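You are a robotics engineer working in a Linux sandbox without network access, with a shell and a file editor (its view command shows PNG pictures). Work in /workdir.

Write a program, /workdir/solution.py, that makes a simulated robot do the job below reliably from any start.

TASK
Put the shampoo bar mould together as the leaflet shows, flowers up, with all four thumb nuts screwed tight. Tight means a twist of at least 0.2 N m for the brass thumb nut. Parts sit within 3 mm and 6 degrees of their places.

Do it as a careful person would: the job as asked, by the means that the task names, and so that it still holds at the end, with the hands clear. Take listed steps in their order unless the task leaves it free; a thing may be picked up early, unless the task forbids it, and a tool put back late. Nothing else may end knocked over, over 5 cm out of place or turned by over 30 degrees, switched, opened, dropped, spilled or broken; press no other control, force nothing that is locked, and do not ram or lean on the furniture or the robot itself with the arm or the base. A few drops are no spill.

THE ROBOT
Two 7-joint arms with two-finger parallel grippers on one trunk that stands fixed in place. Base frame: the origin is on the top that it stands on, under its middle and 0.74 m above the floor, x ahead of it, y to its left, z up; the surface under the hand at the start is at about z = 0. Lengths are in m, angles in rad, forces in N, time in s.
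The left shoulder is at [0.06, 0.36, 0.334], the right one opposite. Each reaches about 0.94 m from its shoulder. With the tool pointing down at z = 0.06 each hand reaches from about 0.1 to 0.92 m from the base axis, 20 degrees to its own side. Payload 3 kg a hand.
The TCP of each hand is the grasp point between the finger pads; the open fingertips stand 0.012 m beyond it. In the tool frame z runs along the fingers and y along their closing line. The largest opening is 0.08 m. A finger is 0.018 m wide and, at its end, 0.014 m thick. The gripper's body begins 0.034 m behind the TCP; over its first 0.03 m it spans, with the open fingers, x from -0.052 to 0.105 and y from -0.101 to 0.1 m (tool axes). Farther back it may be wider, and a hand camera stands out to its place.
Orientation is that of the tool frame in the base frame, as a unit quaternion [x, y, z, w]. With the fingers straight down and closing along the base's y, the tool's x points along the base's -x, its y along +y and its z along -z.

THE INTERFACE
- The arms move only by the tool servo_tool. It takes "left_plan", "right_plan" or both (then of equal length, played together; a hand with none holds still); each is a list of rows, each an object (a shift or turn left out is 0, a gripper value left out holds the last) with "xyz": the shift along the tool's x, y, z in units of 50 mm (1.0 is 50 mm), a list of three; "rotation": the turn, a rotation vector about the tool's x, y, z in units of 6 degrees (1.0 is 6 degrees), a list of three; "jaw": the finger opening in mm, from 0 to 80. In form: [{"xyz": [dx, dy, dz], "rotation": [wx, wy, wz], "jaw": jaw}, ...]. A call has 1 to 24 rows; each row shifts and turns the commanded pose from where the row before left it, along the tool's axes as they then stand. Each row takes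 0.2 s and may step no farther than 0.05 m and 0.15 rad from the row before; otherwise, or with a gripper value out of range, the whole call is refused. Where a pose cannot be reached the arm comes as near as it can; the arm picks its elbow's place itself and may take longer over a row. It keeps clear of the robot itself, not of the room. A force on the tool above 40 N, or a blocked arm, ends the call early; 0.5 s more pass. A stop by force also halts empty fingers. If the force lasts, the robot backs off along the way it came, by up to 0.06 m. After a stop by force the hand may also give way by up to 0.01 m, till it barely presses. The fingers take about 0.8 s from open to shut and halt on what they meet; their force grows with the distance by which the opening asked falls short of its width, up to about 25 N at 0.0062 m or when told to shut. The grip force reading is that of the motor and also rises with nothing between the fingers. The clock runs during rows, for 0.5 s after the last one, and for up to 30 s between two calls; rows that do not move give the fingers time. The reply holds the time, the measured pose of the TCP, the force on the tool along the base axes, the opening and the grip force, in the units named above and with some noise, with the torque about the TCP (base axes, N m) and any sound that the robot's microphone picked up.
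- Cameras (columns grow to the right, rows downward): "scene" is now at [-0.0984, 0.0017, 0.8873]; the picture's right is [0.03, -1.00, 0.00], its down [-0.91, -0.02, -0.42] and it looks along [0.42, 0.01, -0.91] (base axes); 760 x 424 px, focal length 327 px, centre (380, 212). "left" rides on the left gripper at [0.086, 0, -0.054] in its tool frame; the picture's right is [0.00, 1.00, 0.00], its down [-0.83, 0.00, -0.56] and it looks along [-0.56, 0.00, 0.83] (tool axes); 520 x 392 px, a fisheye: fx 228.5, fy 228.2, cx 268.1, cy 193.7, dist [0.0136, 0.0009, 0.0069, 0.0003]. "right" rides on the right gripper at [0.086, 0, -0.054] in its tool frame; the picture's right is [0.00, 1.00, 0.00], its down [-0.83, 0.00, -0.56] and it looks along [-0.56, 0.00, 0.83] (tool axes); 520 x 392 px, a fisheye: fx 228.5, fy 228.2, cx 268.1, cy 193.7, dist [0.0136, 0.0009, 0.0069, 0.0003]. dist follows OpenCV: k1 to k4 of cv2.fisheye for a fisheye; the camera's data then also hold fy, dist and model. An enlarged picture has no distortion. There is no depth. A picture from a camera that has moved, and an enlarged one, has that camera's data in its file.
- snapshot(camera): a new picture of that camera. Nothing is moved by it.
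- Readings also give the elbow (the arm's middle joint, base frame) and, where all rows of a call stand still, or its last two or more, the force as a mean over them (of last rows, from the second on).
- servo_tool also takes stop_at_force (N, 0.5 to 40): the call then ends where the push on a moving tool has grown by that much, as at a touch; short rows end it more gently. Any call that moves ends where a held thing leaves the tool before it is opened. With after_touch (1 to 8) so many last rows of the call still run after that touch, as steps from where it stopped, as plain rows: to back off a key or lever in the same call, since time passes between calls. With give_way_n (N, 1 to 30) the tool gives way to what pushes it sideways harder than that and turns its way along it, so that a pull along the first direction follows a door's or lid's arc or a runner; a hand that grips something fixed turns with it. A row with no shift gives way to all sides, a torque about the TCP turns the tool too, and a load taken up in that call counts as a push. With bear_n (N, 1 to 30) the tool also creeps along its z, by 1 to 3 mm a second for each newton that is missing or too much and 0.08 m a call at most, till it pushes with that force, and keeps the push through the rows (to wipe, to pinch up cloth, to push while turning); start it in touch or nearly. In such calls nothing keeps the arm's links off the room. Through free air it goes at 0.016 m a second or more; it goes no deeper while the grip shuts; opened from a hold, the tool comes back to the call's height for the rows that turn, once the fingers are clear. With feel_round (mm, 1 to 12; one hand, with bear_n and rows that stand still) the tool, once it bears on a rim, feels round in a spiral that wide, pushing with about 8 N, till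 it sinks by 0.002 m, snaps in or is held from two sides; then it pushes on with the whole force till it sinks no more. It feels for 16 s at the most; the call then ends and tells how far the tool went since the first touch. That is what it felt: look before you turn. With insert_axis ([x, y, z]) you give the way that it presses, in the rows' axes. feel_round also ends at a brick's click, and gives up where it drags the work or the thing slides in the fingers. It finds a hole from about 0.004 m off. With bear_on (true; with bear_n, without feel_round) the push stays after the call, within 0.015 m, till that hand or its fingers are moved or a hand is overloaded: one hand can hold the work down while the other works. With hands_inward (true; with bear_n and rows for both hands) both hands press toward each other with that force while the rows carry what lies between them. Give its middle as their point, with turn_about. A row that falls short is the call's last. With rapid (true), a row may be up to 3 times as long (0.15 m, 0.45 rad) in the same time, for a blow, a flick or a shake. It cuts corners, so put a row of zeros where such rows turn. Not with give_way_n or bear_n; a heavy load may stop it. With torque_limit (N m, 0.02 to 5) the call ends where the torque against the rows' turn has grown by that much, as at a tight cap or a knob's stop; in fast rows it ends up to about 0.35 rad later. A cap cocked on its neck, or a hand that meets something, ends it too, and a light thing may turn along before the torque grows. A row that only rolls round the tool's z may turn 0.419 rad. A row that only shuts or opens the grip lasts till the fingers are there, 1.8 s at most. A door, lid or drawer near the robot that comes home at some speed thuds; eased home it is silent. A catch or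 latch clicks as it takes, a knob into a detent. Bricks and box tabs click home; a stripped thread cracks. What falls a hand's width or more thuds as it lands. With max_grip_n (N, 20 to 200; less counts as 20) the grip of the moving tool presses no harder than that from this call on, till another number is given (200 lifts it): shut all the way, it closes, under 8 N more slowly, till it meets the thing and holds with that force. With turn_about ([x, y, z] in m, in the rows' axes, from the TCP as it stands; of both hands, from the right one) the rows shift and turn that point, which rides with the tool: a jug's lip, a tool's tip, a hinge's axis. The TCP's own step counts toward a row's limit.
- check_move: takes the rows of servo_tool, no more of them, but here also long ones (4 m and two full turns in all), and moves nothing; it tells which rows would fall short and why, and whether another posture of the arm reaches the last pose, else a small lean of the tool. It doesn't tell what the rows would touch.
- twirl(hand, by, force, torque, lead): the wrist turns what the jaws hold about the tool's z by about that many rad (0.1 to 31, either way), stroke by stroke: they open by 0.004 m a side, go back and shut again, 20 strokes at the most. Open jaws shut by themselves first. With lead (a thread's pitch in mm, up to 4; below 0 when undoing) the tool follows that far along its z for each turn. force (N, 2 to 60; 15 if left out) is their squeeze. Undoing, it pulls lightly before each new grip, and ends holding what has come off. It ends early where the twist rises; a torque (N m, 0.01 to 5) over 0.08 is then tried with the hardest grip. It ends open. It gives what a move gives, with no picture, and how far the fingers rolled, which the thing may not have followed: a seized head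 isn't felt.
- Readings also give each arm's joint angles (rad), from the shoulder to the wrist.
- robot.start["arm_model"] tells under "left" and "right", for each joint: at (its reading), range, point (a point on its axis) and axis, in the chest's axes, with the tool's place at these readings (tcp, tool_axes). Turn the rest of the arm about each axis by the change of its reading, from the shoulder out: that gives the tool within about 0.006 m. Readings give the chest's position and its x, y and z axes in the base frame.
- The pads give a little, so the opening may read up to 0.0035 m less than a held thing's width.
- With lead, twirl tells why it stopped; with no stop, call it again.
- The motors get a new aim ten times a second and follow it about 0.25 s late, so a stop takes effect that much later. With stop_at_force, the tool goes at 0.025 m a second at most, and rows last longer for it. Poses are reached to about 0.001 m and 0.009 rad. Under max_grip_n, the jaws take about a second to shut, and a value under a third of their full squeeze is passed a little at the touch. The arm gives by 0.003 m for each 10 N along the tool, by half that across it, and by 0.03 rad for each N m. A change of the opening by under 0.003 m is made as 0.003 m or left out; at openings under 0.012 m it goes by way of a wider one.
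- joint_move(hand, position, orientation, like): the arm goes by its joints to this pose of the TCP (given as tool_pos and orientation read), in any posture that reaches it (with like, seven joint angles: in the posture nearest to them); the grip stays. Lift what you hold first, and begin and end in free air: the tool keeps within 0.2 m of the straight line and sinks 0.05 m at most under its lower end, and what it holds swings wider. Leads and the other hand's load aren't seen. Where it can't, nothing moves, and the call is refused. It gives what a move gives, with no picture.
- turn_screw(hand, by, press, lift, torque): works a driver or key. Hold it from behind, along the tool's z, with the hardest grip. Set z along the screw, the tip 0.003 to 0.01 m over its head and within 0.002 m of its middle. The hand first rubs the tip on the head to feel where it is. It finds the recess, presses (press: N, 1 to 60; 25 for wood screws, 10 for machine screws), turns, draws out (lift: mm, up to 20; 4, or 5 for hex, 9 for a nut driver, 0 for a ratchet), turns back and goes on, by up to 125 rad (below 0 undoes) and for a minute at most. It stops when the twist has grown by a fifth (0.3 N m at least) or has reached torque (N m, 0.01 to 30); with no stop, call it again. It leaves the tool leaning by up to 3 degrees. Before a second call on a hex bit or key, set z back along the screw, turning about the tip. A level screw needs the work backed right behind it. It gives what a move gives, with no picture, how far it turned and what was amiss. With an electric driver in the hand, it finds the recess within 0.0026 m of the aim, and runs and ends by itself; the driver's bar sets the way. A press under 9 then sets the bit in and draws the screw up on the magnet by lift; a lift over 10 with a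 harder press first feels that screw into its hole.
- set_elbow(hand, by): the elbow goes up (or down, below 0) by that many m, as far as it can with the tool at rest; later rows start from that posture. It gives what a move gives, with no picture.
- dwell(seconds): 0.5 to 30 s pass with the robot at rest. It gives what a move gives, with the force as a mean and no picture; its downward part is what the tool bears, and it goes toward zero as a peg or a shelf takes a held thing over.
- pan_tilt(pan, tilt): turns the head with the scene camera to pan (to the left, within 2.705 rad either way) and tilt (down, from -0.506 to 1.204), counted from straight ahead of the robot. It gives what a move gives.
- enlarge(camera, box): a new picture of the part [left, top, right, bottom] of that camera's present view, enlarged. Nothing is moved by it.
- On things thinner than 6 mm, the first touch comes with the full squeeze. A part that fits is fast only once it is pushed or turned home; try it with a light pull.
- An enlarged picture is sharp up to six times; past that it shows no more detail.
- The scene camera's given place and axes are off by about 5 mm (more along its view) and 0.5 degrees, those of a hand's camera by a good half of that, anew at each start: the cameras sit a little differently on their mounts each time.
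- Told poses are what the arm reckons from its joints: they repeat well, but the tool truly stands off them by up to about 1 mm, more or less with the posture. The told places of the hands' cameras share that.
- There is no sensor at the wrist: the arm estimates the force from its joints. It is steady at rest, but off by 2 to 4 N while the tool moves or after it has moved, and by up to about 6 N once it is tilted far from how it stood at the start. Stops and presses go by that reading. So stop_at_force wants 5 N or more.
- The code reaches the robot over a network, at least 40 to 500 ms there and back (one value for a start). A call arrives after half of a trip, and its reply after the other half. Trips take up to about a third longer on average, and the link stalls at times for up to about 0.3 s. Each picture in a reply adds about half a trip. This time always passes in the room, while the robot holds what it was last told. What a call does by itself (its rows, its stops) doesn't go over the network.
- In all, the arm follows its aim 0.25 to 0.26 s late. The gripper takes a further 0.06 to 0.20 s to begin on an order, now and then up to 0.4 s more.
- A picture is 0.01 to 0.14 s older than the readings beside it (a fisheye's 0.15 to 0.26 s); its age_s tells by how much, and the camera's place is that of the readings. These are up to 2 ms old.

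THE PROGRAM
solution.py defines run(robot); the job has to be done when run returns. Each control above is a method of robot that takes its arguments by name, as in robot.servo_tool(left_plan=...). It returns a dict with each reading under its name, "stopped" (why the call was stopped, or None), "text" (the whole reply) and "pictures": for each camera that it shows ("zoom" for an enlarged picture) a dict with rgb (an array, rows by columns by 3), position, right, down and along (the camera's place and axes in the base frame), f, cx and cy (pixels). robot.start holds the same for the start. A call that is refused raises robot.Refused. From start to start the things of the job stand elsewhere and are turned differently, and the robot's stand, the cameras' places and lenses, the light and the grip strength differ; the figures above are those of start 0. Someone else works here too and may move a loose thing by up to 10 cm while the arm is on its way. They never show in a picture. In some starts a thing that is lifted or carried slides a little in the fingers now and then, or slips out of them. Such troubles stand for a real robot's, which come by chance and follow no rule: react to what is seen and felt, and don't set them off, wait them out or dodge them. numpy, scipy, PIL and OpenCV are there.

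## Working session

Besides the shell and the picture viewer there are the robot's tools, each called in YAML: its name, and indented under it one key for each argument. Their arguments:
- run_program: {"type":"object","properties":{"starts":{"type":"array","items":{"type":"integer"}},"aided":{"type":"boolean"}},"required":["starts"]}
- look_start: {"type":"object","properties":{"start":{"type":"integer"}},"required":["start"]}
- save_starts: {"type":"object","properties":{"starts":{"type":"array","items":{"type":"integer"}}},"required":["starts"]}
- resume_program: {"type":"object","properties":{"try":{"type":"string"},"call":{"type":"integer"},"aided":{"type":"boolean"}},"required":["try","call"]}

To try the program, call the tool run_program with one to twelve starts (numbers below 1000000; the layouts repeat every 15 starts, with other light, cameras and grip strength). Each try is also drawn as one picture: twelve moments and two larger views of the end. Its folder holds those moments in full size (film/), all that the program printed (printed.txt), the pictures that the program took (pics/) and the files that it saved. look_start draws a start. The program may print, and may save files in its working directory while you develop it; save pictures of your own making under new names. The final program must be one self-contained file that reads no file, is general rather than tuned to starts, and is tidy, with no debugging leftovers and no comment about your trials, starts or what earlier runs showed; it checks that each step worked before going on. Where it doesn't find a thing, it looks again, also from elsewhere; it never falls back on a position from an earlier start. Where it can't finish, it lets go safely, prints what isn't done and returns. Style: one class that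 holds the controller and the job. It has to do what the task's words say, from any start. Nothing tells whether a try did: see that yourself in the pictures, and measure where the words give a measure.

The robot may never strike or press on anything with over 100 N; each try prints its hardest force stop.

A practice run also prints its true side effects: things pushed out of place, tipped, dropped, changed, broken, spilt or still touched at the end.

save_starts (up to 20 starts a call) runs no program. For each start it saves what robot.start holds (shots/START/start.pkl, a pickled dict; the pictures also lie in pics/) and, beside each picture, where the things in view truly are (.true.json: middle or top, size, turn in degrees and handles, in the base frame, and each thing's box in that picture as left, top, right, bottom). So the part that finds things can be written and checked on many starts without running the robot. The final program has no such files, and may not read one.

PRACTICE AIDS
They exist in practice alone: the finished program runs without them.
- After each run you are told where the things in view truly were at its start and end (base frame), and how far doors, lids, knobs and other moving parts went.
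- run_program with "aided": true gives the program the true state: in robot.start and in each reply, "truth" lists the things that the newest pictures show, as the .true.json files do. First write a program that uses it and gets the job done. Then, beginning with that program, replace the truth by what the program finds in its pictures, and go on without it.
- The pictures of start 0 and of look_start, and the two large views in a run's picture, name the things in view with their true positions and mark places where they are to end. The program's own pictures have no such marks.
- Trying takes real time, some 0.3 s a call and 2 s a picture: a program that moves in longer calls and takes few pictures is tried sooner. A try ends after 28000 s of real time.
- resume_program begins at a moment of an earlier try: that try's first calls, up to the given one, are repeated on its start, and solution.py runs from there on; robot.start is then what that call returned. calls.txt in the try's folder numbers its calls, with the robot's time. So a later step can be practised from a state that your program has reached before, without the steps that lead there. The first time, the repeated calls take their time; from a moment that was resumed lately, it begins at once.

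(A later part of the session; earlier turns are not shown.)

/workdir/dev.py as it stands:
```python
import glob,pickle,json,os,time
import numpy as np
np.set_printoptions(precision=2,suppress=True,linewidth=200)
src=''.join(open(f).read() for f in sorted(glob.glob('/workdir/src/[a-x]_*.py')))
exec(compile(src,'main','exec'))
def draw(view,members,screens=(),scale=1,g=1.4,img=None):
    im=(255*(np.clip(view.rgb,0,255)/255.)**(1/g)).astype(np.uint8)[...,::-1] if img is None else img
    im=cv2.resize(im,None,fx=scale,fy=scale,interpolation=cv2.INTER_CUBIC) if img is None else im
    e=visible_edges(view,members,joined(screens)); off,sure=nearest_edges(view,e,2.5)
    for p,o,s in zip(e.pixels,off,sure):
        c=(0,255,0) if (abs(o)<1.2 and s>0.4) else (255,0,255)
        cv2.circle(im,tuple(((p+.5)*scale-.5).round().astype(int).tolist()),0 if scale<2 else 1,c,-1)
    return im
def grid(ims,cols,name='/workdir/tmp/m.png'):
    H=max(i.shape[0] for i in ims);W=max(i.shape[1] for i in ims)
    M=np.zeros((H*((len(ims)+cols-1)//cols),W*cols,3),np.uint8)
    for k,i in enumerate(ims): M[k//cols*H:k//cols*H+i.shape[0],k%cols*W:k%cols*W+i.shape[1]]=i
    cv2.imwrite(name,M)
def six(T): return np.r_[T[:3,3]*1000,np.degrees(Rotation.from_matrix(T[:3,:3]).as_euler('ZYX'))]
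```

```bash
cd /workdir && cat src/y_log.py; cat tmp/ed.py; cat plantest.py; cat show.py
```

```text
# ================================================================ development only
import pickle, traceback, time as _time, sys, base64, zlib
np.set_printoptions(precision=1, suppress=True, linewidth=220)
LOG = open("log.txt", "w")
def log(*a):
    print(*a, file=LOG, flush=True)
def six(T): return np.r_[T[:3, 3] * 1000, np.degrees(Rotation.from_matrix(T[:3, :3]).as_euler("ZYX"))]
NAMES = {"mould base": "base", "brass thumb nut": "thumb nut"}
COUNT = Record(calls=0, views=0, fits=[], truth=None)
CAP = 1e9
MAX_MISHAPS = 9
QUIET = {"fit_mount"}
_make_view, _fit = make_view, fit
def make_view(picture):
    view = _make_view(picture)
    view.number = COUNT.views = COUNT.views + 1
    pickle.dump({**{k: v for k, v in picture.items() if k != "rgb"}, "jpg": cv2.imencode(".png", np.asarray(picture["rgb"]))[1], "truth": COUNT.truth}, open("v%03d.pkl" % view.number, "wb"))
    return view
def kind_of(form): return next((k for k, v in SHAPES.items() if v is form), "?")
def truths(kind): return [x for x in COUNT.truth or () if NAMES.get(x["name"], x["name"]) == kind]
def versus(kind, pose):
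    c, th = apply(pose, SHAPES[kind].middle + (0.0352 * UP if kind == "base" else 0)), truths(kind)
    if not th: return ""
    x = min(th, key=lambda x: np.linalg.norm(c - x["centre"]))
    return "truth-est %s yaw %.1f tilt %s" % ((x["centre"] - c) * 1000, wrap(x["yaw"] - heading(pose) / DEG, 180), x["tilt"])
def fit(views, members, pose, doubt, screens=(), axes=np.eye(3), rough=True):
    r = _fit(views, members, pose, doubt, screens, axes, rough)
    callers = [sys._getframe(k).f_code.co_name for k in (1, 2, 3)]
    if set(callers) & QUIET: return r
    kind = kind_of(members[0][0])
    COUNT.fits.append(dict(views=[(v.number, v.pose, v.screens) for v in views], members=[(kind_of(f), a) for f, a in members], pose=pose, doubt=doubt, screens=list(screens), axes=axes, rough=rough, result=r.pose))
    d = np.r_[axes.T @ (r.pose[:3, 3] - pose[:3, 3]) * 1000, np.degrees(axes.T @ turn_between(pose, r.pose))]
    who = next((c for c in callers if c not in ("fit_resting", "<genexpr>", "<listcomp>", "near")), "")
    log("    fit#%d v%s %s %s %s d %s sup %.2f sure %.2f n %.0f" % (len(COUNT.fits) - 1, ",".join(str(v.number) for v in views), who, kind, six(r.pose), d, r.support, sureness(r), r.amount), versus(kind, r.pose))
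    return r
class Quit(Exception): pass
STATE = "arms body head_error working held room base holders loose fitted refused".split()

class Logged(MouldAssembler):
    mishaps = 0
    def call(self, control, **a):
        if self.reading["time"] > CAP: raise Quit("time cap")
        try:
            r = super().call(control, **a)
        except RuntimeError as e:
            COUNT.calls += 1
            log("  REFUSED", e, a if control == "joint_move" else ""); raise
        COUNT.calls += 1
        if r.get("truth") is not None and r.get("pictures"): COUNT.truth = r["truth"]
        h = a.get("hand") or next((h for h in HANDS if h + "_plan" in a), None)
        if h:
            extra = {k: v for k, v in a.items() if k not in ("hand", "position", "orientation", "like") and "plan" not in k}
            if "like" in a and np.abs(self.angles(h) - a["like"]).max() > 0.1: extra["unlike"] = (self.angles(h) - a["like"]).round(2).tolist()
            t = r["text"]
            log("  %d %.1fs %s %s %s w %.1f F %s T %s %s %s" % (COUNT.calls, r["time"], control[:5], h[0], six(self.tool(h) @ DOWNWARD), self.opening(h) * 1000, np.array(r[h + "_contact_force"]), np.round(r[h + "_wrist_torque"], 2).tolist(), extra or "", "STOP " + r["stopped"][:110] if r["stopped"] else ""))
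            odd = [l for l in t.split("\n") if l and not l.startswith(("left_", "right_", "time", "chest", "head", "truth", "right joints", "left joints", "hardest", "stops so", "stopped in"))]
            if odd: log("      |", " / ".join(odd)[:600])
        return r
    def take(self, plan):
        log("TAKE", plan.part.kind, six(plan.part.pose), plan.hand, "grip", six(plan.grip.pose @ DOWNWARD), "roll %.0f cost %.1f open %.0f/%.0f drop %.1f" % (plan.grip.roll / DEG, plan.cost, plan.pick.opening / MM, plan.put.opening / MM, plan.put.height / MM), "goal", six(plan.goal))
        return super().take(plan)
    def survey(self, sight):
        super().survey(sight)
        log("SURVEY missing", [k for k in KINDS if self.missing(k)])
        for p in self.loose: log("     ", p.kind, six(p.pose), versus(p.kind, p.pose))
    def measure_seated(self, hand, seat, doubt):
        pose = super().measure_seated(hand, seat, doubt)
        log("    proud %.1f" % (self.proud(seat, pose) / MM))
        return pose
    def persist(self, step):
        name = getattr(step, "func", step).__name__
        kind = step.args[0].kind if hasattr(step, "args") else ""
        def logged():
            try:
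                step()
            except RuntimeError as e:
                log("MISHAP", e, [(x["centre"], x["yaw"], x["tilt"]) for x in truths(kind)]); print("mishap at call", COUNT.calls, name, kind, ":", e)
                self.mishaps += 1
                if self.mishaps > MAX_MISHAPS: raise Quit("too many mishaps")
                raise
        t = _time.time()
        try:
            return super().persist(logged)
        finally:
            pickle.dump(COUNT.fits, open("fits.pkl", "wb"))
            pickle.dump({k: getattr(self, k) for k in STATE}, open("state%03d.pkl" % COUNT.calls, "wb"))
            log("DONE", name, kind, "fitted", self.fitted, "call", COUNT.calls, "t %.0f real %.0f s" % (self.reading["time"], _time.time() - t))
    def recover(self):
        try:
            super().recover()
        except RuntimeError as e:
            log("RECOVERY FAILED", e); print("recovery failed at call", COUNT.calls, e); raise
    def calibrate(self, hand):
        super().calibrate(hand)
        log("MOUNT", hand, six(self.arms[hand].mount), six(self.base))

def revive(robot, blob, cls=None):
    job = (cls or Job).__new__(cls or Job)
    job.robot, job.reading = robot, robot.start
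    vars(job).update(pickle.loads(zlib.decompress(base64.b64decode(blob))))
    if "left_tool_pos" not in job.reading: job.call("dwell", seconds=0.5)
    for h in HANDS: job.arms[h].aim = job.tool(h)
    return job

def main(robot):
    job = Job(robot)
    return job, job.work

def run(robot):
    job, work = main(robot)
    try:
        work()
    except Quit as e:
        print("QUIT", e)
    except Exception:
        print(traceback.format_exc()[-900:])
    print("fitted", job.fitted, "calls", COUNT.calls, "views", COUNT.views, "time", job.reading["time"])
    pickle.dump(COUNT.fits, open("fits.pkl", "wb"))
Job = Logged
def sub(f,a,b):
    s=open(f).read(); assert s.count(a)==1,(f,a,s.count(a)); open(f,'w').write(s.replace(a,b))
M='/workdir/src/m_job.py'
# offline: survey from recorded tiles (runs/014), then plan the whole job
import sys
from show import *
C=pickle.load(open('tmp/colours.pkl','rb'))
NAMES = {"mould base": "base", "brass thumb nut": "thumb nut"}
def six(T): return np.r_[T[:3,3]*1000,np.degrees(Rotation.from_matrix(T[:3,:3]).as_euler('ZYX'))]
st=pickle.load(open('shots/0/start.pkl','rb'))
for n in sys.argv[1:]:
    job=MouldAssembler(Record(start=st)); T=time.time()
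    run='runs/014_start'+n
    if not os.path.exists(run): run='runs/014_start106'
    views=[make_view(load(run,k)) for k in range(2,6)]
    for v in views: v.pose=inverse(C[run]['G'])@v.pose
    s=make_sight(views); job.room=find_room(s)
    if run.endswith(n):
        job.find_base(s); job.find_parts(s); truth=C[run]['truth']
        print(n,'missing',[k for k in KINDS if job.missing(k)],'err',max(min(np.linalg.norm(apply(p.pose,SHAPES[p.kind].middle)-t['centre'])*1000 for t in truth if NAMES.get(t['name'],t['name'])==p.kind) for p in job.loose).round(1),'%.1fs'%(time.time()-T))
    else:
        truth=json.load(open(f'shots/{n}/pics/000_scene.true.json'))['things']
        sh=frame((np.array(next(t['centre'] for t in truth if t['name']=='long divider'))-[0.493,0.11,0])*[1,1,0])
        r=job.room; r.mat.pose=sh@r.mat.pose; r.bench=placed(r.bench,sh); r.fixtures=placed(r.fixtures,sh)
    for t in truth:
        kind=NAMES.get(t['name'],t['name']); pose=frame([*t['centre'][:2],t['foot_top_z'][0]],t['yaw']*DEG*('nut' not in kind))
        if kind=='base': job.base=on_mat(pose)
        elif kind in KINDS:
            if t['tilt']>2: pose=resting_poses(SHAPES[kind],pose,job.room.mat)[-1]
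            job.admit(Record(kind=kind,pose=pose))
    job.holders=joined(holder_boxes(p) for p in job.loose if 'divider' in p.kind)
    out=[]; T=time.time(); worst=0
    for seat in SEATS:
        for k in range(3):
            t=time.time()
            try: plan,fits=job.choose(seat)
            except RuntimeError: out.append('NONE '+seat.kind+str([six(p.pose)[:2] for p in job.loose if p.kind==seat.kind])); job.fitted+=1; break
            finally: worst=max(worst,time.time()-t)
            if fits: job.loose=[p for p in job.loose if p is not plan.part]; job.fitted+=1; tag=''
            else: tag='STAGE%s->%s'%(six(plan.part.pose)[:2].round(),six(plan.goal)[:2].round()); plan.part.pose=on_mat(plan.goal)
            job.working=plan.hand; g=plan.grip
            out.append('%s%s%s%s%s:%.1f'%(tag,plan.hand[0],'o%.0f'%(g.offset/MM) if g.offset else '','p%.0f'%(g.pitch/DEG) if g.pitch else '','r%.0f'%(g.roll/DEG) if g.roll else '',plan.cost))
            if fits: break
        if seat.kind=='thumb nut':
            try: w=job.plan_turning(seat); out.append('T%s%d'%(w.hand[0],w.steps)); job.working=w.hand
            except RuntimeError: out.append('NOTURN')
    print(n,' '.join(out),'%.1fs worst %.1f'%(time.time()-T,worst),flush=True)
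# show.py run fitnumbers... : draws fits
from dev import *
import sys
def load(run,n):
    p=pickle.load(open(f'{run}/v{n:03d}.pkl','rb')); p['rgb']=cv2.imdecode(p['jpg'],1); return p
def getfit(run,k):
    f=pickle.load(open(run+'/fits.pkl','rb'))[k]
    views=[]
    for n,pose,sc in f['views']:
        v=make_view(load(run,n)); v.tool=v.pose.copy(); v.pose=pose; v.screens=sc; views.append(v)
    return f,views,[(SHAPES[k],a) for k,a in f['members']]
if __name__=='__main__':
    run=glob.glob('/workdir/runs/'+sys.argv[1]+'*')[0]; ims=[]
    for a in sys.argv[2:]:
        im=None
        for k in a.split('+'):
            f,views,mem=getfit(run,int(k))
            im=draw(views[0],[(s,f['result']@at) for s,at in mem],f['screens'],scale=float(os.environ.get('S',1.5)),img=im)
        ims.append(im)
    grid(ims,int(os.environ.get('C',2)))
```

```bash
cd /workdir && nproc && cat tmp/nutlog.py; cat tmp/x4.py; cat dev.py | head -40; grep -h "out of reach" runs/019_start*/log.txt | head -5; cat tmp/sv.py; cp -r src tmp/src_019
```

```text
2

def tell(job, tag, hand):
    job.look(hand)
    c = job.tool(hand)[:3, 3]
    n = min(truths("thumb nut"), key=lambda x: np.linalg.norm(x["centre"] - c), default=None)
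    b = min(truths("clamp bar"), key=lambda x: np.linalg.norm(x["centre"] - c), default=None)
    if n and b: log("##", "%s t %.0f nut %s %s %s bar %s %s base %s" % (tag, job.reading["time"], n["centre"], n["yaw"], n["foot_top_z"], b["tilt"], b["foot_top_z"], [x["yaw"] for x in truths("base")]))

class NutLogged(Logged):
    twirls = 1
    def meets_twist(self, sweep):
        met = super().meets_twist(sweep)
        tell(self, "met" if met else "free", sweep.hand)
        return met
    def tighten(self, sweep, seat):
        tell(self, "before", sweep.hand)
        super().tighten(sweep, seat)
        hand = sweep.hand
        if self.twirls > 0 and (seat is SEATS[11] or seat is SEATS[13]):
            self.twirls -= 1
            self.servo(hand, roll_rows(5, 0.415))
            try:
                self.call("twirl", hand=hand, by=1.5, force=25, torque=0.5, lead=1)
            except RuntimeError: pass
            self.arms[hand].aim = self.tool(hand)
            tell(self, "twirled", hand)
Job = NutLogged

def tell(job, tag, hand):
    job.look(hand)
    c = job.tool(hand)[:3, 3]
    n = min(truths("thumb nut"), key=lambda x: np.linalg.norm(x["centre"] - c), default=None)
    b = min(truths("clamp bar"), key=lambda x: np.linalg.norm(x["centre"] - c), default=None)
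    if n and b: log("##", "%s t %.0f nut %s %s %s bar %s %s base %s" % (tag, job.reading["time"], n["centre"], n["yaw"], n["foot_top_z"], b["tilt"], b["foot_top_z"], [x["yaw"] for x in truths("base")]))

class NutLogged(Logged):
    twirls = 1
    def meets_twist(self, sweep):
        met = super().meets_twist(sweep)
        tell(self, "met" if met else "free", sweep.hand)
        return met
    def tighten(self, sweep, seat):
        tell(self, "before", sweep.hand)
        super().tighten(sweep, seat)
        hand = sweep.hand
        if self.twirls > 0 and (seat is SEATS[11] or seat is SEATS[13]):
            self.twirls -= 1
            self.servo(hand, roll_rows(5, 0.415))
            try:
                self.call("twirl", hand=hand, by=1.5, force=25, torque=0.5, lead=1)
            except RuntimeError: pass
            self.arms[hand].aim = self.tool(hand)
            tell(self, "twirled", hand)
Job = NutLogged
def main(robot):
    job = revive(robot, BLOB)
    def work():
        hand, seat = "right", SEATS[11]
        job.measure_fitting(hand, 2)
        goal = inverse(job.base) @ job.tool(hand) @ job.held.pose
        goal = seat.pose @ frame(yaw=heading(goal))
        def proud():
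            return job.proud(seat, job.tool(hand) @ job.held.pose) / MM
        def off():
            return ((job.tool(hand) @ job.held.pose)[:2, 3] - (job.base @ seat.pose)[:2, 3]) / MM
        for dx, dy in [(0, 0), (1.2, 0), (-1.2, 0), (0, 1.2), (0, -1.2)]:
            put = job.line_up(hand, seat, goal)
            aside = np.array([dx, dy, 0]) * MM
            job.reach(hand, shifted(put.ready, aside - 3 * MM * UP))
            job.slide(hand, shifted(put.tool, aside - MM * UP), step=0.005, stop_at_force=9)
            ok = job.has_entered(hand, seat)
            log("## PUSH", dx, dy, ok, "proud %.1f" % proud(), "off", off())
            if not ok:
                ok = job.rock_in(hand, seat)
                log("##   ROCK", ok, "proud %.1f" % proud(), "off", off())
            job.slide(hand, shifted(job.arms[hand].aim, (put.ready - job.tool(hand))[2, 3] * UP), step=0.01, stop_at_force=15)
        job.fill(seat)
        job.screw(seat, True)
    return job, work
import glob,pickle,json,os,time
import numpy as np
np.set_printoptions(precision=2,suppress=True,linewidth=200)
src=''.join(open(f).read() for f in sorted(glob.glob('/workdir/src/[a-x]_*.py')))
exec(compile(src,'main','exec'))
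def draw(view,members,screens=(),scale=1,g=1.4,img=None):
    im=(255*(np.clip(view.rgb,0,255)/255.)**(1/g)).astype(np.uint8)[...,::-1] if img is None else img
    im=cv2.resize(im,None,fx=scale,fy=scale,interpolation=cv2.INTER_CUBIC) if img is None else im
    e=visible_edges(view,members,joined(screens)); off,sure=nearest_edges(view,e,2.5)
    for p,o,s in zip(e.pixels,off,sure):
        c=(0,255,0) if (abs(o)<1.2 and s>0.4) else (255,0,255)
        cv2.circle(im,tuple(((p+.5)*scale-.5).round().astype(int).tolist()),0 if scale<2 else 1,c,-1)
    return im
def grid(ims,cols,name='/workdir/tmp/m.png'):
    H=max(i.shape[0] for i in ims);W=max(i.shape[1] for i in ims)
    M=np.zeros((H*((len(ims)+cols-1)//cols),W*cols,3),np.uint8)
    for k,i in enumerate(ims): M[k//cols*H:k//cols*H+i.shape[0],k%cols*W:k%cols*W+i.shape[1]]=i
    cv2.imwrite(name,M)
def six(T): return np.r_[T[:3,3]*1000,np.degrees(Rotation.from_matrix(T[:3,:3]).as_euler('ZYX'))]
      | right hand out of reach, approached as far as the arm can: row 3 (row 3: the arm would meet the robot's body; short by 0.005 m and 0.0 rad)
      | right hand out of reach, approached as far as the arm can: row 3 (row 3: the arm would meet the robot's body; short by 0.005 m and 0.0 rad)
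      | right hand out of reach, approached as far as the arm can: row 2 (row 2: the arm would meet the robot's body; short by 0.004 m and 0.0 rad)
      | right hand out of reach, approached as far as the arm can: row 2 (row 2: the arm would meet the robot's body; short by 0.004 m and 0.0 rad)
      | right hand out of reach, approached as far as the arm can: row 3 (row 3: the arm would meet the robot's body; short by 0.005 m and 0.0 rad)
# sv.py rundir view numbers : raw views
from show import *
run=glob.glob('/workdir/runs/'+sys.argv[1]+'*')[0]
ims=[]
for n in sys.argv[2:]:
    p=load(run,int(n)); im=(255*(p['rgb']/255.)**(1/1.4)).astype(np.uint8)[...,::-1].copy()
    s=float(os.environ.get('S',1)); im=cv2.resize(im,None,fx=s,fy=s,interpolation=cv2.INTER_AREA if s<1 else cv2.INTER_CUBIC)
    cv2.putText(im,n,(5,20),0,0.7,(0,255,255),2); ims.append(im)
grid(ims,int(os.environ.get('C',3)))
```

```bash
cd /workdir && ls runs/019_start138 | grep -v '^v' | head -60; tail -60 runs/019_start138/log.txt | cut -c1-260
```

```text
calls.txt
film
film.png
fits.pkl
log.txt
pics
printed.txt
solution.py
state027.pkl
state053.pkl
state074.pkl
state096.pkl
state118.pkl
state139.pkl
state160.pkl
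state201.pkl
state223.pkl
state244.pkl
state304.pkl
state326.pkl
state348.pkl
state368.pkl
state431.pkl
state474.pkl
state504.pkl
state528.pkl
state548.pkl
state569.pkl
state611.pkl
state642.pkl
state644.pkl
  596 1068.0s servo l [397.3 119.5 101.3  38.8  -0.1  -0. ] w 34.0 F [0.6 0.5 0.4] T [-0.01, 0.08, -0.14]  
  597 1069.0s servo l [397.5 119.5 101.3  38.    0.3   0.2] w 34.0 F [0.5 1.1 0.6] T [-0.11, 0.01, -0.17] {'stop_at_force': 10} 
## free t 1069 nut [0.397, 0.119, 0.093] 108.0 [0.086, 0.1] bar 0 [0.074, 0.087] base [-48.0]
  599 1070.8s servo l [397.1 119.5 102.2  38.    0.3   0.2] w 24.1 F [-0.4  2.2  1.6] T [-0.16, -0.13, -0.14]  
  600 1073.1s servo l [397.3 119.3 102.2 -17.9   0.4  -0.2] w 24.1 F [-0.5  0.8  0.4] T [-0.19, 0.02, -0.15] {'torque_limit': 0.24} STOP stopped in row 6 (left hand): the torque grew by the amount asked; the commanded pose is now the measured one
  601 1076.1s servo l [397.1 119.8 101.9  38.8   0.3  -0. ] w 33.7 F [-0.2  0.3  0.3] T [-0.05, -0.18, -0.17]  
  602 1077.0s servo l [397.  119.7 101.9  37.9   0.3  -0.1] w 33.7 F [0.  0.7 0.5] T [0.08, -0.06, -0.13] {'stop_at_force': 10} 
## met t 1077 nut [0.397, 0.119, 0.093] 33.0 [0.086, 0.1] bar 1 [0.074, 0.088] base [-48.0]
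  604 1078.6s servo l [397.1 119.5 101.9  37.8   0.    0.3] w 24.4 F [0.4 1.2 1. ] T [0.03, 0.01, -0.27]  
  605 1079.8s servo l [397.3 119.6 101.9  31.9   0.    0.3] w 24.1 F [-0.6 -0.4  1.5] T [0.13, 0.09, -0.15] {'torque_limit': 0.24} STOP stopped in row 2 (left hand): the torque grew by the amount asked; the commanded pose is now the measured one
  606 1082.4s servo l [397.4 120.1 101.6  38.5   0.    0.3] w 33.7 F [-0.2  0.6  0.7] T [-0.08, -0.21, -0.12]  
  607 1083.3s servo l [397.6 119.1 101.6  37.8  -0.3  -0.1] w 33.7 F [-0.5  0.3 -0.1] T [-0.01, -0.14, -0.25] {'stop_at_force': 10} 
## met t 1083 nut [0.397, 0.119, 0.093] 31.0 [0.086, 0.1] bar 1 [0.074, 0.088] base [-48.0]
    fit#387 v178 measure_base base [273.5 142.7   8.3 -47.5   0.3  -0.2] d [0.  0.2 0.1 0.1 0.3 0.2] sup 0.86 sure 0.83 n 709 truth-est [ 0.3 -0.7 -0.2] yaw -0.5 tilt 0
    fit#388 v178 measure_seated thumb nut [397.8 120.   85.6 -47.5   0.4  -0. ] d [ 0.1 -0.2 -3.2  0.2 -0.  -0. ] sup 0.89 sure 0.86 n 49 truth-est [-0.9 -0.9  0.4] yaw 78.5 tilt 0
    proud -0.4
  610 1085.4s servo l [397.5 120.1 101.5  38.   -0.3   0. ] w 33.7 F [-0.2 -0.2 -0.8] T [0.07, -0.22, -0.22] {'stop_at_force': 10} 
  611 1086.7s servo l [397.4 119.7 161.6  38.   -0.3   0. ] w 33.7 F [-0.4  0.2 -0.6] T [-0.04, -0.13, -0.23]  
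DONE screw thumb nut fitted 15 call 611 t 1087 real 1219 s
  612 1088.0s servo l [397.  120.  210.6  38.   -0.3   0. ] w 33.7 F [-0.1  0.5 -0.1] T [-0.01, -0.11, -0.24]  
  613 1089.9s joint l [284.9  17.  209.8  17.2  -0.1   0.2] w 33.7 F [-0.7  0.3  1.1] T [0.06, -0.1, -0.16]  
  614 1091.2s servo l [284.9  17.2 136.7  17.4  -0.    0.2] w 33.7 F [0.4 0.3 0.7] T [0.01, -0.12, -0.11]  
    fit#389 v179 measure_base base [273.9 142.3   8.6 -47.7   0.    0. ] d [ 0.4 -0.4  0.4  0.   0.  -0.1] sup 0.74 sure 0.70 n 1066 truth-est [ 0.1 -0.3 -0.5] yaw -0.3 tilt 0
    fit#390 v179 measure_seated thumb nut [285.   16.8  87.5 -47.7   0.    0.1] d [-0.  -0.1 -2.3  0.1 -0.1  0. ] sup 0.77 sure 0.72 n 49 truth-est [-1.   0.2  0.5] yaw 82.7 tilt 0
    proud 0.5
  616 1094.3s servo l [284.8  17.2 102.5  17.4   0.1   0.2] w 33.7 F [0.4 0.3 1.1] T [-0.07, -0.17, -0.06] {'stop_at_force': 10} 
    fit#391 v180 measure_base base [273.8 142.3   8.5 -47.6   0.   -0. ] d [-0.2  0.   0.3  0.   0.   0.1] sup 0.70 sure 0.67 n 861 truth-est [ 0.2 -0.3 -0.5] yaw -0.4 tilt 0
    fit#392 v180 measure_seated thumb nut [285.   17.   87.3 -47.6   0.1   0.1] d [-0.  -0.  -2.5  0.1 -0.1  0. ] sup 0.95 sure 0.94 n 49 truth-est [-1.   0.   0.7] yaw 82.6 tilt 0
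    proud 0.3
  618 1096.1s servo l [284.7  17.2 102.6  17.4  -0.    0.2] w 33.7 F [0.8 0.4 1.1] T [-0.09, -0.13, -0.05] {'stop_at_force': 10} 
## before t 1096 nut [0.284, 0.017, 0.095] -145.0 [0.088, 0.102] bar 1 [0.074, 0.088] base [-48.0]
  620 1097.7s servo l [284.7  17.3 102.6  17.4  -0.    0.2] w 25.1 F [0.4 0.9 1.4] T [-0.07, -0.16, -0.04]  
  621 1101.7s servo l [ 284.1   17.4  102.1 -173.1   -0.     0.2] w 25.1 F [-0.3  0.8 -0.1] T [-0.02, -0.17, -0.03] {'torque_limit': 0.24} 
  622 1105.8s servo l [284.3  17.3 102.2  17.6  -0.1  -0.2] w 34.0 F [ 0.3  0.6 -0.1] T [0.11, -0.1, -0.2]  
  623 1106.8s servo l [285.7  16.5 102.1  16.8   0.2   0.4] w 34.0 F [0.7 0.3 0.3] T [0.01, 0.0, -0.15] {'stop_at_force': 10} 
## free t 1107 nut [0.284, 0.017, 0.094] -23.0 [0.087, 0.101] bar 0 [0.074, 0.087] base [-48.0]
  625 1108.6s servo l [285.1  17.4 101.4  16.8   0.2   0.4] w 24.1 F [-0.1  3.3  0.8] T [-0.18, -0.1, -0.16]  
  626 1114.2s servo l [ 284.8   17.3  101.1 -173.3   -0.2   -0.2] w 24.1 F [-3.3 -0.8 -1. ] T [-0.15, -0.27, -0.15] {'torque_limit': 0.24} 
  627 1118.3s servo l [285.5  17.3 102.3  17.6  -0.1   0.1] w 34.0 F [0.  0.7 0.4] T [-0.07, -0.01, -0.13]  
  628 1119.3s servo l [284.5  16.2 102.2  16.6  -0.    0.1] w 34.0 F [ 0.   0.5 -0.4] T [-0.03, 0.0, -0.18] {'stop_at_force': 10} 
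## free t 1119 nut [0.285, 0.017, 0.094] 102.0 [0.087, 0.101] bar 0 [0.074, 0.087] base [-48.0]
  630 1120.9s servo l [284.4  16.8 102.1  16.7  -0.    0.2] w 24.8 F [0.1 2.2 0.1] T [0.19, 0.14, -0.16]  
  631 1122.5s servo l [285.1  17.1 101.9 -10.6   0.2   0.2] w 25.1 F [-1.   1.9  2.1] T [-0.23, 0.02, -0.24] {'torque_limit': 0.24} STOP stopped in row 3 (left hand): the torque grew by the amount asked; the commanded pose is now the measured one
  632 1125.5s servo l [284.6  17.6 101.6  17.4   0.2   0.1] w 33.7 F [-0.3  0.8  0.4] T [-0.01, 0.0, -0.24]  
  633 1126.5s servo l [285.7  16.5 102.6  17.2   0.2   0.1] w 33.7 F [-0.6  1.   0.6] T [-0.07, -0.13, -0.12] {'stop_at_force': 10} 
## met t 1126 nut [0.285, 0.017, 0.093] 77.0 [0.086, 0.1] bar 0 [0.074, 0.086] base [-48.0]
  635 1128.1s servo l [285.5  17.  102.4  17.2  -0.4   0.1] w 24.8 F [-0.5  3.9  3.1] T [0.04, 0.04, -0.09]  
  636 1129.4s servo l [285.7  17.  102.4   3.6  -0.3  -0. ] w 24.1 F [ 0.6 -1.6 -0.8] T [-0.05, 0.06, 0.03] {'torque_limit': 0.24} STOP stopped in row 3 (left hand): the torque grew by the amount asked; the commanded pose is now the measured one
  637 1132.0s servo l [285.3  17.2 102.1  17.7  -0.3  -0.3] w 34.7 F [ 0.6 -0.2  0. ] T [0.13, 0.0, -0.07]  
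  638 1133.0s servo l [285.3  17.6 101.7  16.6   0.2   0.1] w 34.7 F [-0.2  0.2 -0.3] T [0.03, -0.05, -0.22] {'stop_at_force': 10} 
## met t 1133 nut [0.285, 0.017, 0.093] 77.0 [0.086, 0.1] bar 0 [0.074, 0.086] base [-48.0]
    fit#393 v186 measure_base base [274.3 142.7   8.2 -47.6   0.2   0.2] d [ 0.5  0.4  0.   0.2 -0.   0. ] sup 0.71 sure 0.67 n 869 truth-est [-0.3 -0.5 -0.2] yaw -0.4 tilt 0
    fit#394 v186 measure_seated thumb nut [285.5  17.   86.  -47.6   0.3  -0.1] d [-0.  -0.1 -3.  -0.1  0.3  0. ] sup 0.92 sure 0.91 n 49 truth-est [-0.5  0.   0. ] yaw -55.4 tilt 0
    proud -0.2
  641 1135.1s servo l [285.3  17.5 101.8  16.6   0.1   0.2] w 34.7 F [-0.1  0.1 -0.2] T [0.05, -0.03, -0.22] {'stop_at_force': 10} 
  642 1136.5s servo l [285.6  17.4 161.9  16.6   0.1   0.2] w 34.7 F [-0.2  0.4  0.5] T [0.08, -0.1, -0.24]  
DONE screw thumb nut fitted 15 call 642 t 1136 real 495 s
  643 1137.7s servo l [285.3  17.3 210.3  16.6   0.1   0.2] w 34.7 F [-0.7  0.   0.3] T [0.19, -0.05, -0.38]  
  644 1141.3s joint l [534.1 386.3 598.2  -2.3   4.5  -8.9] w 34.7 F [-0.9  0.2 -0.8] T [0.03, -0.2, -0.11]  
DONE clear_away  fitted 15 call 644 t 1141 real 19 s
```

```bash
cd /workdir && grep -h "twirl" -A3 runs/019_start13[689]/log.txt | cut -c1-420 | head -40; grep -h "^## met" -B0 runs/019_start136/log.txt | cut -c1-120; cat runs/019_start138/printed.txt | head -40
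```

```text
  557 849.6s twirl r [197.3 200.7 101.6  34.9  -0.    0.1] w 38.1 F [-0.5 -0.8 -0.8] T [0.0, 0.22, -0.06] {'by': 1.5, 'force': 25, 'torque': 0.5, 'lead': 1} 
      | fingers rolled: 1.501 / strokes: 2
## twirled t 850 nut [0.198, 0.202, 0.093] 123.0 [0.086, 0.1] bar 0 [0.074, 0.086] base [97.0]
  559 851.1s servo r [196.9 200.5 161.4  34.9  -0.    0.1] w 38.1 F [-1.  -1.6 -1.3] T [-0.04, -0.01, -0.14]  
DONE screw thumb nut fitted 13 call 559 t 851 real 795 s
TAKE thumb nut [ 163.5 -176.9    0.1   -0.    -0.    -0. ] left grip [ 0.   0.  14.5  0.   0.   0. ] roll 0 cost 1.5 open 40/40 drop 0.0 goal [ 221.2    1.7   87.  -173.3    0.1    0.2]
--
  502 857.9s twirl r [148.8 166.9 101.5  39.3   0.3   0.2] w 39.3 F [-0.4  0.3  1.5] T [-0.17, -0.06, 0.13] {'by': 1.5, 'force': 25, 'torque': 0.5, 'lead': 1} 
      | fingers rolled: 1.501 / strokes: 2
## twirled t 858 nut [0.149, 0.167, 0.093] -50.0 [0.086, 0.1] bar 0 [0.074, 0.086] base [-48.0]
  504 859.7s servo r [148.5 166.8 160.7  39.3   0.2   0.2] w 39.3 F [0.4 0.  1. ] T [0.04, -0.05, 0.05]  
DONE screw thumb nut fitted 13 call 504 t 860 real 757 s
TAKE thumb nut [ 213.7 -190.8    8.2    0.     0.     0. ] left grip [ 0.   0.  14.5  0.   0.   0. ] roll 0 cost 1.5 open 40/40 drop 0.0 goal [ 283.1   18.3   86.6 -137.9   -0.     0.1]
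--
  490 787.0s twirl r [206.6  50.  101.1  29.1   0.   -0.1] w 40.3 F [-0.6 -0.4  0.6] T [0.14, -0.12, -0.07] {'by': 1.5, 'force': 25, 'torque': 0.5, 'lead': 1} 
      | fingers rolled: 1.501 / strokes: 2
## twirled t 787 nut [0.206, 0.05, 0.093] -161.0 [0.086, 0.1] bar 0 [0.074, 0.086] base [164.0]
  492 788.6s servo r [206.2  50.1 161.4  29.1  -0.1  -0.1] w 40.3 F [-0.1 -0.9 -0.1] T [0.27, 0.05, -0.09]  
DONE screw thumb nut fitted 13 call 492 t 789 real 673 s
TAKE thumb nut [ 197.5 -169.5    4.2   -0.   -23.8    0.1] left grip [  3.   -0.8  16.4 165.  -15.    0. ] roll 0 cost 5.8 open 40/40 drop 0.0 goal [317.7 269.5  12.8 179.9 -23.9  -0. ]
## met t 778 nut [0.349, 0.219, 0.093] -128.0 [0.086, 0.1] bar 0 [0.074, 0.088] base [96.0]
--
## met t 784 nut [0.349, 0.219, 0.093] -132.0 [0.086, 0.1] bar 0 [0.074, 0.088] base [96.0]
--
## met t 832 nut [0.198, 0.202, 0.093] 123.0 [0.086, 0.1] bar 0 [0.074, 0.086] base [97.0]
--
## met t 838 nut [0.198, 0.202, 0.093] 123.0 [0.086, 0.1] bar 0 [0.074, 0.086] base [97.0]
--
## met t 1051 nut [0.372, 0.021, 0.093] -156.0 [0.086, 0.1] bar 1 [0.074, 0.088] base [97.0]
--
## met t 1057 nut [0.372, 0.021, 0.093] -160.0 [0.086, 0.1] bar 1 [0.074, 0.088] base [97.0]
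--
## met t 1088 nut [0.222, 0.003, 0.094] 149.0 [0.087, 0.101] bar 0 [0.074, 0.087] base [97.0]
--
## met t 1094 nut [0.222, 0.003, 0.094] 82.0 [0.087, 0.101] bar 0 [0.074, 0.087] base [97.0]
mishap at call 287 fill clamp bar : the clamp bar doesn't go in
mishap at call 373 fill thumb nut : the thumb nut isn't where it was
mishap at call 383 fill thumb nut : the thumb nut isn't where it was
fitted 15 calls 644 views 186 time 1141.3
```

```bash
cd /workdir && tail -42 runs/019_start136/log.txt | cut -c1-220; grep -h "^## " runs/019_start13[89]/log.txt | cut -c1-120
```

```text
    fit#529 v208 measure_base base [285.  111.7   7.6 -83.3  -0.1  -0.1] d [-0.4  0.1 -0.6 -0.1  0.1  0.2] sup 0.79 sure 0.77 n 926 truth-est [-0.1  0.3  0.4] yaw 0.3 tilt 0
    fit#530 v208 measure_seated thumb nut [372.5  20.9  85.6 -83.3   0.1  -0.4] d [ 0.1 -0.3 -3.3  0.1  0.3 -0. ] sup 0.94 sure 0.92 n 49 truth-est [-0.6  0.1  0.4] yaw -76.7 tilt 0
    proud -0.5
  664 1058.2s servo l [372.5  21.9 101.3  26.5  -0.4   0. ] w 34.7 F [-0.5  0.  -1.2] T [0.02, -0.1, -0.2] {'stop_at_force': 10} 
  665 1059.5s servo l [371.8  21.9 161.1  26.4   0.2   0.2] w 34.7 F [-0.1  0.  -1.6] T [0.06, 0.04, -0.13]  
DONE screw thumb nut fitted 15 call 665 t 1060 real 1204 s
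  666 1060.7s servo l [372.3  21.8 210.7  26.3   0.1   0.1] w 34.7 F [ 0.1  0.6 -2.7] T [-0.09, 0.07, -0.12]  
  667 1062.2s joint l [220.9   3.6 209.5   8.1  -0.1  -0.1] w 34.7 F [ 0.1  1.4 -1.2] T [-0.08, 0.01, -0.11]  
  668 1063.5s servo l [221.3   3.7 135.7   8.3   0.1  -0.1] w 34.7 F [-0.3  1.  -0.2] T [-0.23, 0.02, 0.04]  
    fit#531 v209 measure_base base [285.1 111.5   8.1 -83.2  -0.2  -0.1] d [ 0.1 -0.2 -0.1 -0.2  0.1  0.2] sup 0.79 sure 0.76 n 897 truth-est [-0.2  0.3 -0. ] yaw 0.2 tilt 0
    fit#532 v209 measure_seated thumb nut [221.5   3.   87.5 -83.2   0.2  -0.2] d [-0.  -0.3 -2.4  0.4  0.1 -0. ] sup 0.75 sure 0.65 n 49 truth-est [-0.5 -0.   0.5] yaw -63.8 tilt 0
    proud 0.5
  670 1066.2s servo l [222.4   3.5 102.3   8.3   0.1  -0.1] w 34.7 F [0.  0.  0.7] T [-0.02, -0.01, 0.14] {'stop_at_force': 10} 
    fit#533 v210 measure_base base [285.3 111.3   8.5 -83.1  -0.2  -0.1] d [ 0.2 -0.2  0.3 -0.2  0.1  0. ] sup 0.81 sure 0.77 n 725 truth-est [-0.4  0.5 -0.5] yaw 0.1 tilt 0
    fit#534 v210 measure_seated thumb nut [221.6   2.9  87.8 -83.1   0.1  -0.2] d [-0.1 -0.2 -2.5  0.3  0.1  0. ] sup 0.89 sure 0.88 n 50 truth-est [-0.7  0.1  0.2] yaw -63.9 tilt 0
    proud 0.3
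  672 1067.5s servo l [222.3   3.6 102.4   8.3   0.1  -0.1] w 34.7 F [0.1 0.1 0.7] T [-0.02, 0.01, 0.14] {'stop_at_force': 10} 
## before t 1068 nut [0.221, 0.003, 0.095] -147.0 [0.088, 0.102] bar 1 [0.074, 0.088] base [97.0]
  674 1068.9s servo l [222.4   3.4 102.5   8.3   0.1  -0.1] w 24.8 F [ 0.6 -0.8  0.8] T [-0.02, 0.08, 0.14]  
  675 1072.7s servo l [220.9   3.1 102.1 177.7  -0.1   0. ] w 24.8 F [-2.7 -1.5 -1.4] T [-0.04, -0.01, 0.05] {'torque_limit': 0.24} 
  676 1076.8s servo l [222.    3.6 102.9   8.6   0.2   0.2] w 33.9 F [-0.6  1.1 -1.1] T [-0.16, 0.01, 0.0]  
  677 1077.6s servo l [221.9   3.  101.8   8.3  -0.2  -0.4] w 33.9 F [-0.6  0.8 -1.9] T [-0.07, -0.02, -0.06] {'stop_at_force': 10} 
## free t 1078 nut [0.222, 0.003, 0.095] -23.0 [0.088, 0.102] bar 0 [0.074, 0.088] base [97.0]
  679 1079.1s servo l [222.    3.  102.    7.9  -0.2  -0.2] w 24.5 F [-0.3  1.9 -1.4] T [-0.11, 0.06, -0.02]  
  680 1083.1s servo l [ 221.8    3.   101.7 -131.4   -0.     0.1] w 24.1 F [ 0.9  1.2 -1.5] T [-0.17, 0.07, 0.04] {'torque_limit': 0.24} STOP stopped in row 13 (left hand): the torque grew by the amount asked; the comman
  681 1086.8s servo l [222.1   2.7 101.    8.6   0.2   0.1] w 34.3 F [ 0.1 -0.9 -2.1] T [0.08, -0.04, -0.13]  
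  682 1087.6s servo l [220.9   3.7 103.1   7.9  -0.1  -0.2] w 34.3 F [-0.5 -0.8 -1.9] T [0.13, -0.04, -0.14] {'stop_at_force': 10} 
## met t 1088 nut [0.222, 0.003, 0.094] 149.0 [0.087, 0.101] bar 0 [0.074, 0.087] base [97.0]
  684 1089.1s servo l [221.    3.2 103.1   7.9  -0.1  -0.2] w 24.1 F [-0.4 -2.4 -1.5] T [0.13, -0.03, -0.16]  
  685 1090.4s servo l [221.1   3.5 103.1 -13.   -0.5  -0.2] w 24.1 F [ 1.2 -0.9  0.1] T [0.12, 0.14, -0.03] {'torque_limit': 0.24} STOP stopped in row 3 (left hand): the torque grew by the amount asked; the commanded pos
  686 1092.8s servo l [220.8   3.5 103.    8.7  -0.3  -0.1] w 34.3 F [ 0.4  0.  -0.3] T [-0.03, 0.22, -0.07]  
  687 1093.7s servo l [221.9   3.3 102.9   7.8   0.2   0. ] w 34.3 F [-0.3  0.2  0. ] T [-0.13, 0.02, -0.11] {'stop_at_force': 10} 
## met t 1094 nut [0.222, 0.003, 0.094] 82.0 [0.087, 0.101] bar 0 [0.074, 0.087] base [97.0]
    fit#535 v215 measure_base base [285.6 111.5   8.6 -83.2  -0.    0.1] d [ 0.3  0.2  0.4 -0.  -0.1 -0.1] sup 0.84 sure 0.80 n 726 truth-est [-0.6  0.5 -0.6] yaw 0.2 tilt 0
    fit#536 v215 measure_seated thumb nut [221.6   3.   86.9 -83.2   0.4  -0.2] d [-0.1 -0.2 -3.   0.4  0.4 -0. ] sup 0.91 sure 0.91 n 50 truth-est [0.4 0.  0.1] yaw -14.8 tilt 0
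    proud -0.1
  690 1095.4s servo l [221.8   3.6 101.6   7.8   0.2   0. ] w 34.3 F [-0.2 -0.1  0.1] T [-0.11, 0.0, 0.04] {'stop_at_force': 10} 
  691 1096.7s servo l [221.1   2.7 162.3   7.8   0.2   0. ] w 34.3 F [-1.8 -0.6 -1.6] T [0.08, -0.09, -0.1]  
DONE screw thumb nut fitted 15 call 691 t 1097 real 504 s
  692 1097.7s servo l [221.6   3.7 209.8   7.8   0.2   0. ] w 34.3 F [ 0.3  0.4 -1.7] T [-0.05, 0.13, -0.21]  
  693 1100.7s joint l [533.1 387.4 598.5  -2.5   4.5  -8.8] w 34.3 F [ 0.7 -0.6 -0.5] T [0.03, 0.12, -0.02]  
DONE clear_away  fitted 15 call 693 t 1101 real 27 s
## before t 762 nut [0.262, 0.268, 0.095] -179.0 [0.088, 0.102] bar 0 [0.074, 0.087] base [-48.0]
## free t 773 nut [0.263, 0.268, 0.094] -56.0 [0.087, 0.101] bar 0 [0.074, 0.087] base [-48.0]
## free t 787 nut [0.262, 0.268, 0.093] 69.0 [0.086, 0.1] bar 0 [0.074, 0.087] base [-48.0]
## met t 794 nut [0.262, 0.268, 0.093] 13.0 [0.086, 0.1] bar 1 [0.074, 0.088] base [-48.0]
## met t 800 nut [0.262, 0.268, 0.093] 7.0 [0.086, 0.1] bar 1 [0.074, 0.088] base [-48.0]
## before t 817 nut [0.149, 0.167, 0.095] 94.0 [0.088, 0.102] bar 1 [0.074, 0.088] base [-48.0]
## free t 829 nut [0.149, 0.167, 0.094] -138.0 [0.087, 0.101] bar 0 [0.074, 0.087] base [-48.0]
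## met t 839 nut [0.149, 0.167, 0.094] 69.0 [0.087, 0.101] bar 0 [0.074, 0.087] base [-48.0]
## met t 846 nut [0.149, 0.167, 0.094] -11.0 [0.086, 0.101] bar 0 [0.074, 0.087] base [-48.0]
## twirled t 858 nut [0.149, 0.167, 0.093] -50.0 [0.086, 0.1] bar 0 [0.074, 0.086] base [-48.0]
## before t 1047 nut [0.397, 0.119, 0.095] -147.0 [0.088, 0.102] bar 0 [0.074, 0.087] base [-48.0]
## free t 1058 nut [0.397, 0.119, 0.094] -17.0 [0.087, 0.101] bar 0 [0.074, 0.087] base [-48.0]
## free t 1069 nut [0.397, 0.119, 0.093] 108.0 [0.086, 0.1] bar 0 [0.074, 0.087] base [-48.0]
## met t 1077 nut [0.397, 0.119, 0.093] 33.0 [0.086, 0.1] bar 1 [0.074, 0.088] base [-48.0]
## met t 1083 nut [0.397, 0.119, 0.093] 31.0 [0.086, 0.1] bar 1 [0.074, 0.088] base [-48.0]
## before t 1096 nut [0.284, 0.017, 0.095] -145.0 [0.088, 0.102] bar 1 [0.074, 0.088] base [-48.0]
## free t 1107 nut [0.284, 0.017, 0.094] -23.0 [0.087, 0.101] bar 0 [0.074, 0.087] base [-48.0]
## free t 1119 nut [0.285, 0.017, 0.094] 102.0 [0.087, 0.101] bar 0 [0.074, 0.087] base [-48.0]
## met t 1126 nut [0.285, 0.017, 0.093] 77.0 [0.086, 0.1] bar 0 [0.074, 0.086] base [-48.0]
## met t 1133 nut [0.285, 0.017, 0.093] 77.0 [0.086, 0.1] bar 0 [0.074, 0.086] base [-48.0]
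## before t 710 nut [0.25, 0.197, 0.094] -139.0 [0.087, 0.101] bar 0 [0.075, 0.087] base [164.0]
## free t 720 nut [0.248, 0.196, 0.094] -16.0 [0.087, 0.101] bar 0 [0.075, 0.087] base [164.0]
## met t 729 nut [0.249, 0.196, 0.093] -137.0 [0.086, 0.1] bar 1 [0.074, 0.088] base [164.0]
## met t 735 nut [0.249, 0.196, 0.093] -151.0 [0.086, 0.1] bar 1 [0.074, 0.088] base [164.0]
## before t 760 nut [0.207, 0.049, 0.094] 11.0 [0.087, 0.101] bar 0 [0.074, 0.087] base [164.0]
## met t 768 nut [0.207, 0.049, 0.093] -101.0 [0.086, 0.1] bar 0 [0.074, 0.086] base [164.0]
## met t 774 nut [0.206, 0.05, 0.093] -153.0 [0.086, 0.1] bar 0 [0.074, 0.086] base [164.0]
## twirled t 787 nut [0.206, 0.05, 0.093] -161.0 [0.086, 0.1] bar 0 [0.074, 0.086] base [164.0]
## before t 1033 nut [0.441, 0.139, 0.095] 150.0 [0.088, 0.102] bar 0 [0.074, 0.086] base [164.0]
## free t 1045 nut [0.441, 0.139, 0.094] -86.0 [0.087, 0.101] bar 0 [0.074, 0.086] base [164.0]
## free t 1056 nut [0.441, 0.139, 0.094] 37.0 [0.087, 0.101] bar 0 [0.074, 0.086] base [163.0]
## met t 1068 nut [0.44, 0.139, 0.093] -164.0 [0.086, 0.1] bar 1 [0.074, 0.088] base [164.0]
## met t 1074 nut [0.44, 0.139, 0.093] -166.0 [0.086, 0.1] bar 1 [0.074, 0.088] base [164.0]
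## before t 1086 nut [0.397, -0.007, 0.095] -157.0 [0.088, 0.102] bar 1 [0.074, 0.088] base [164.0]
## free t 1099 nut [0.396, -0.008, 0.094] -29.0 [0.087, 0.101] bar 0 [0.074, 0.087] base [163.0]
## free t 1110 nut [0.396, -0.008, 0.093] 96.0 [0.086, 0.1] bar 0 [0.074, 0.086] base [163.0]
## met t 1116 nut [0.396, -0.008, 0.093] 54.0 [0.086, 0.1] bar 0 [0.074, 0.086] base [163.0]
## met t 1122 nut [0.396, -0.007, 0.093] 54.0 [0.086, 0.1] bar 0 [0.074, 0.086] base [163.0]
```

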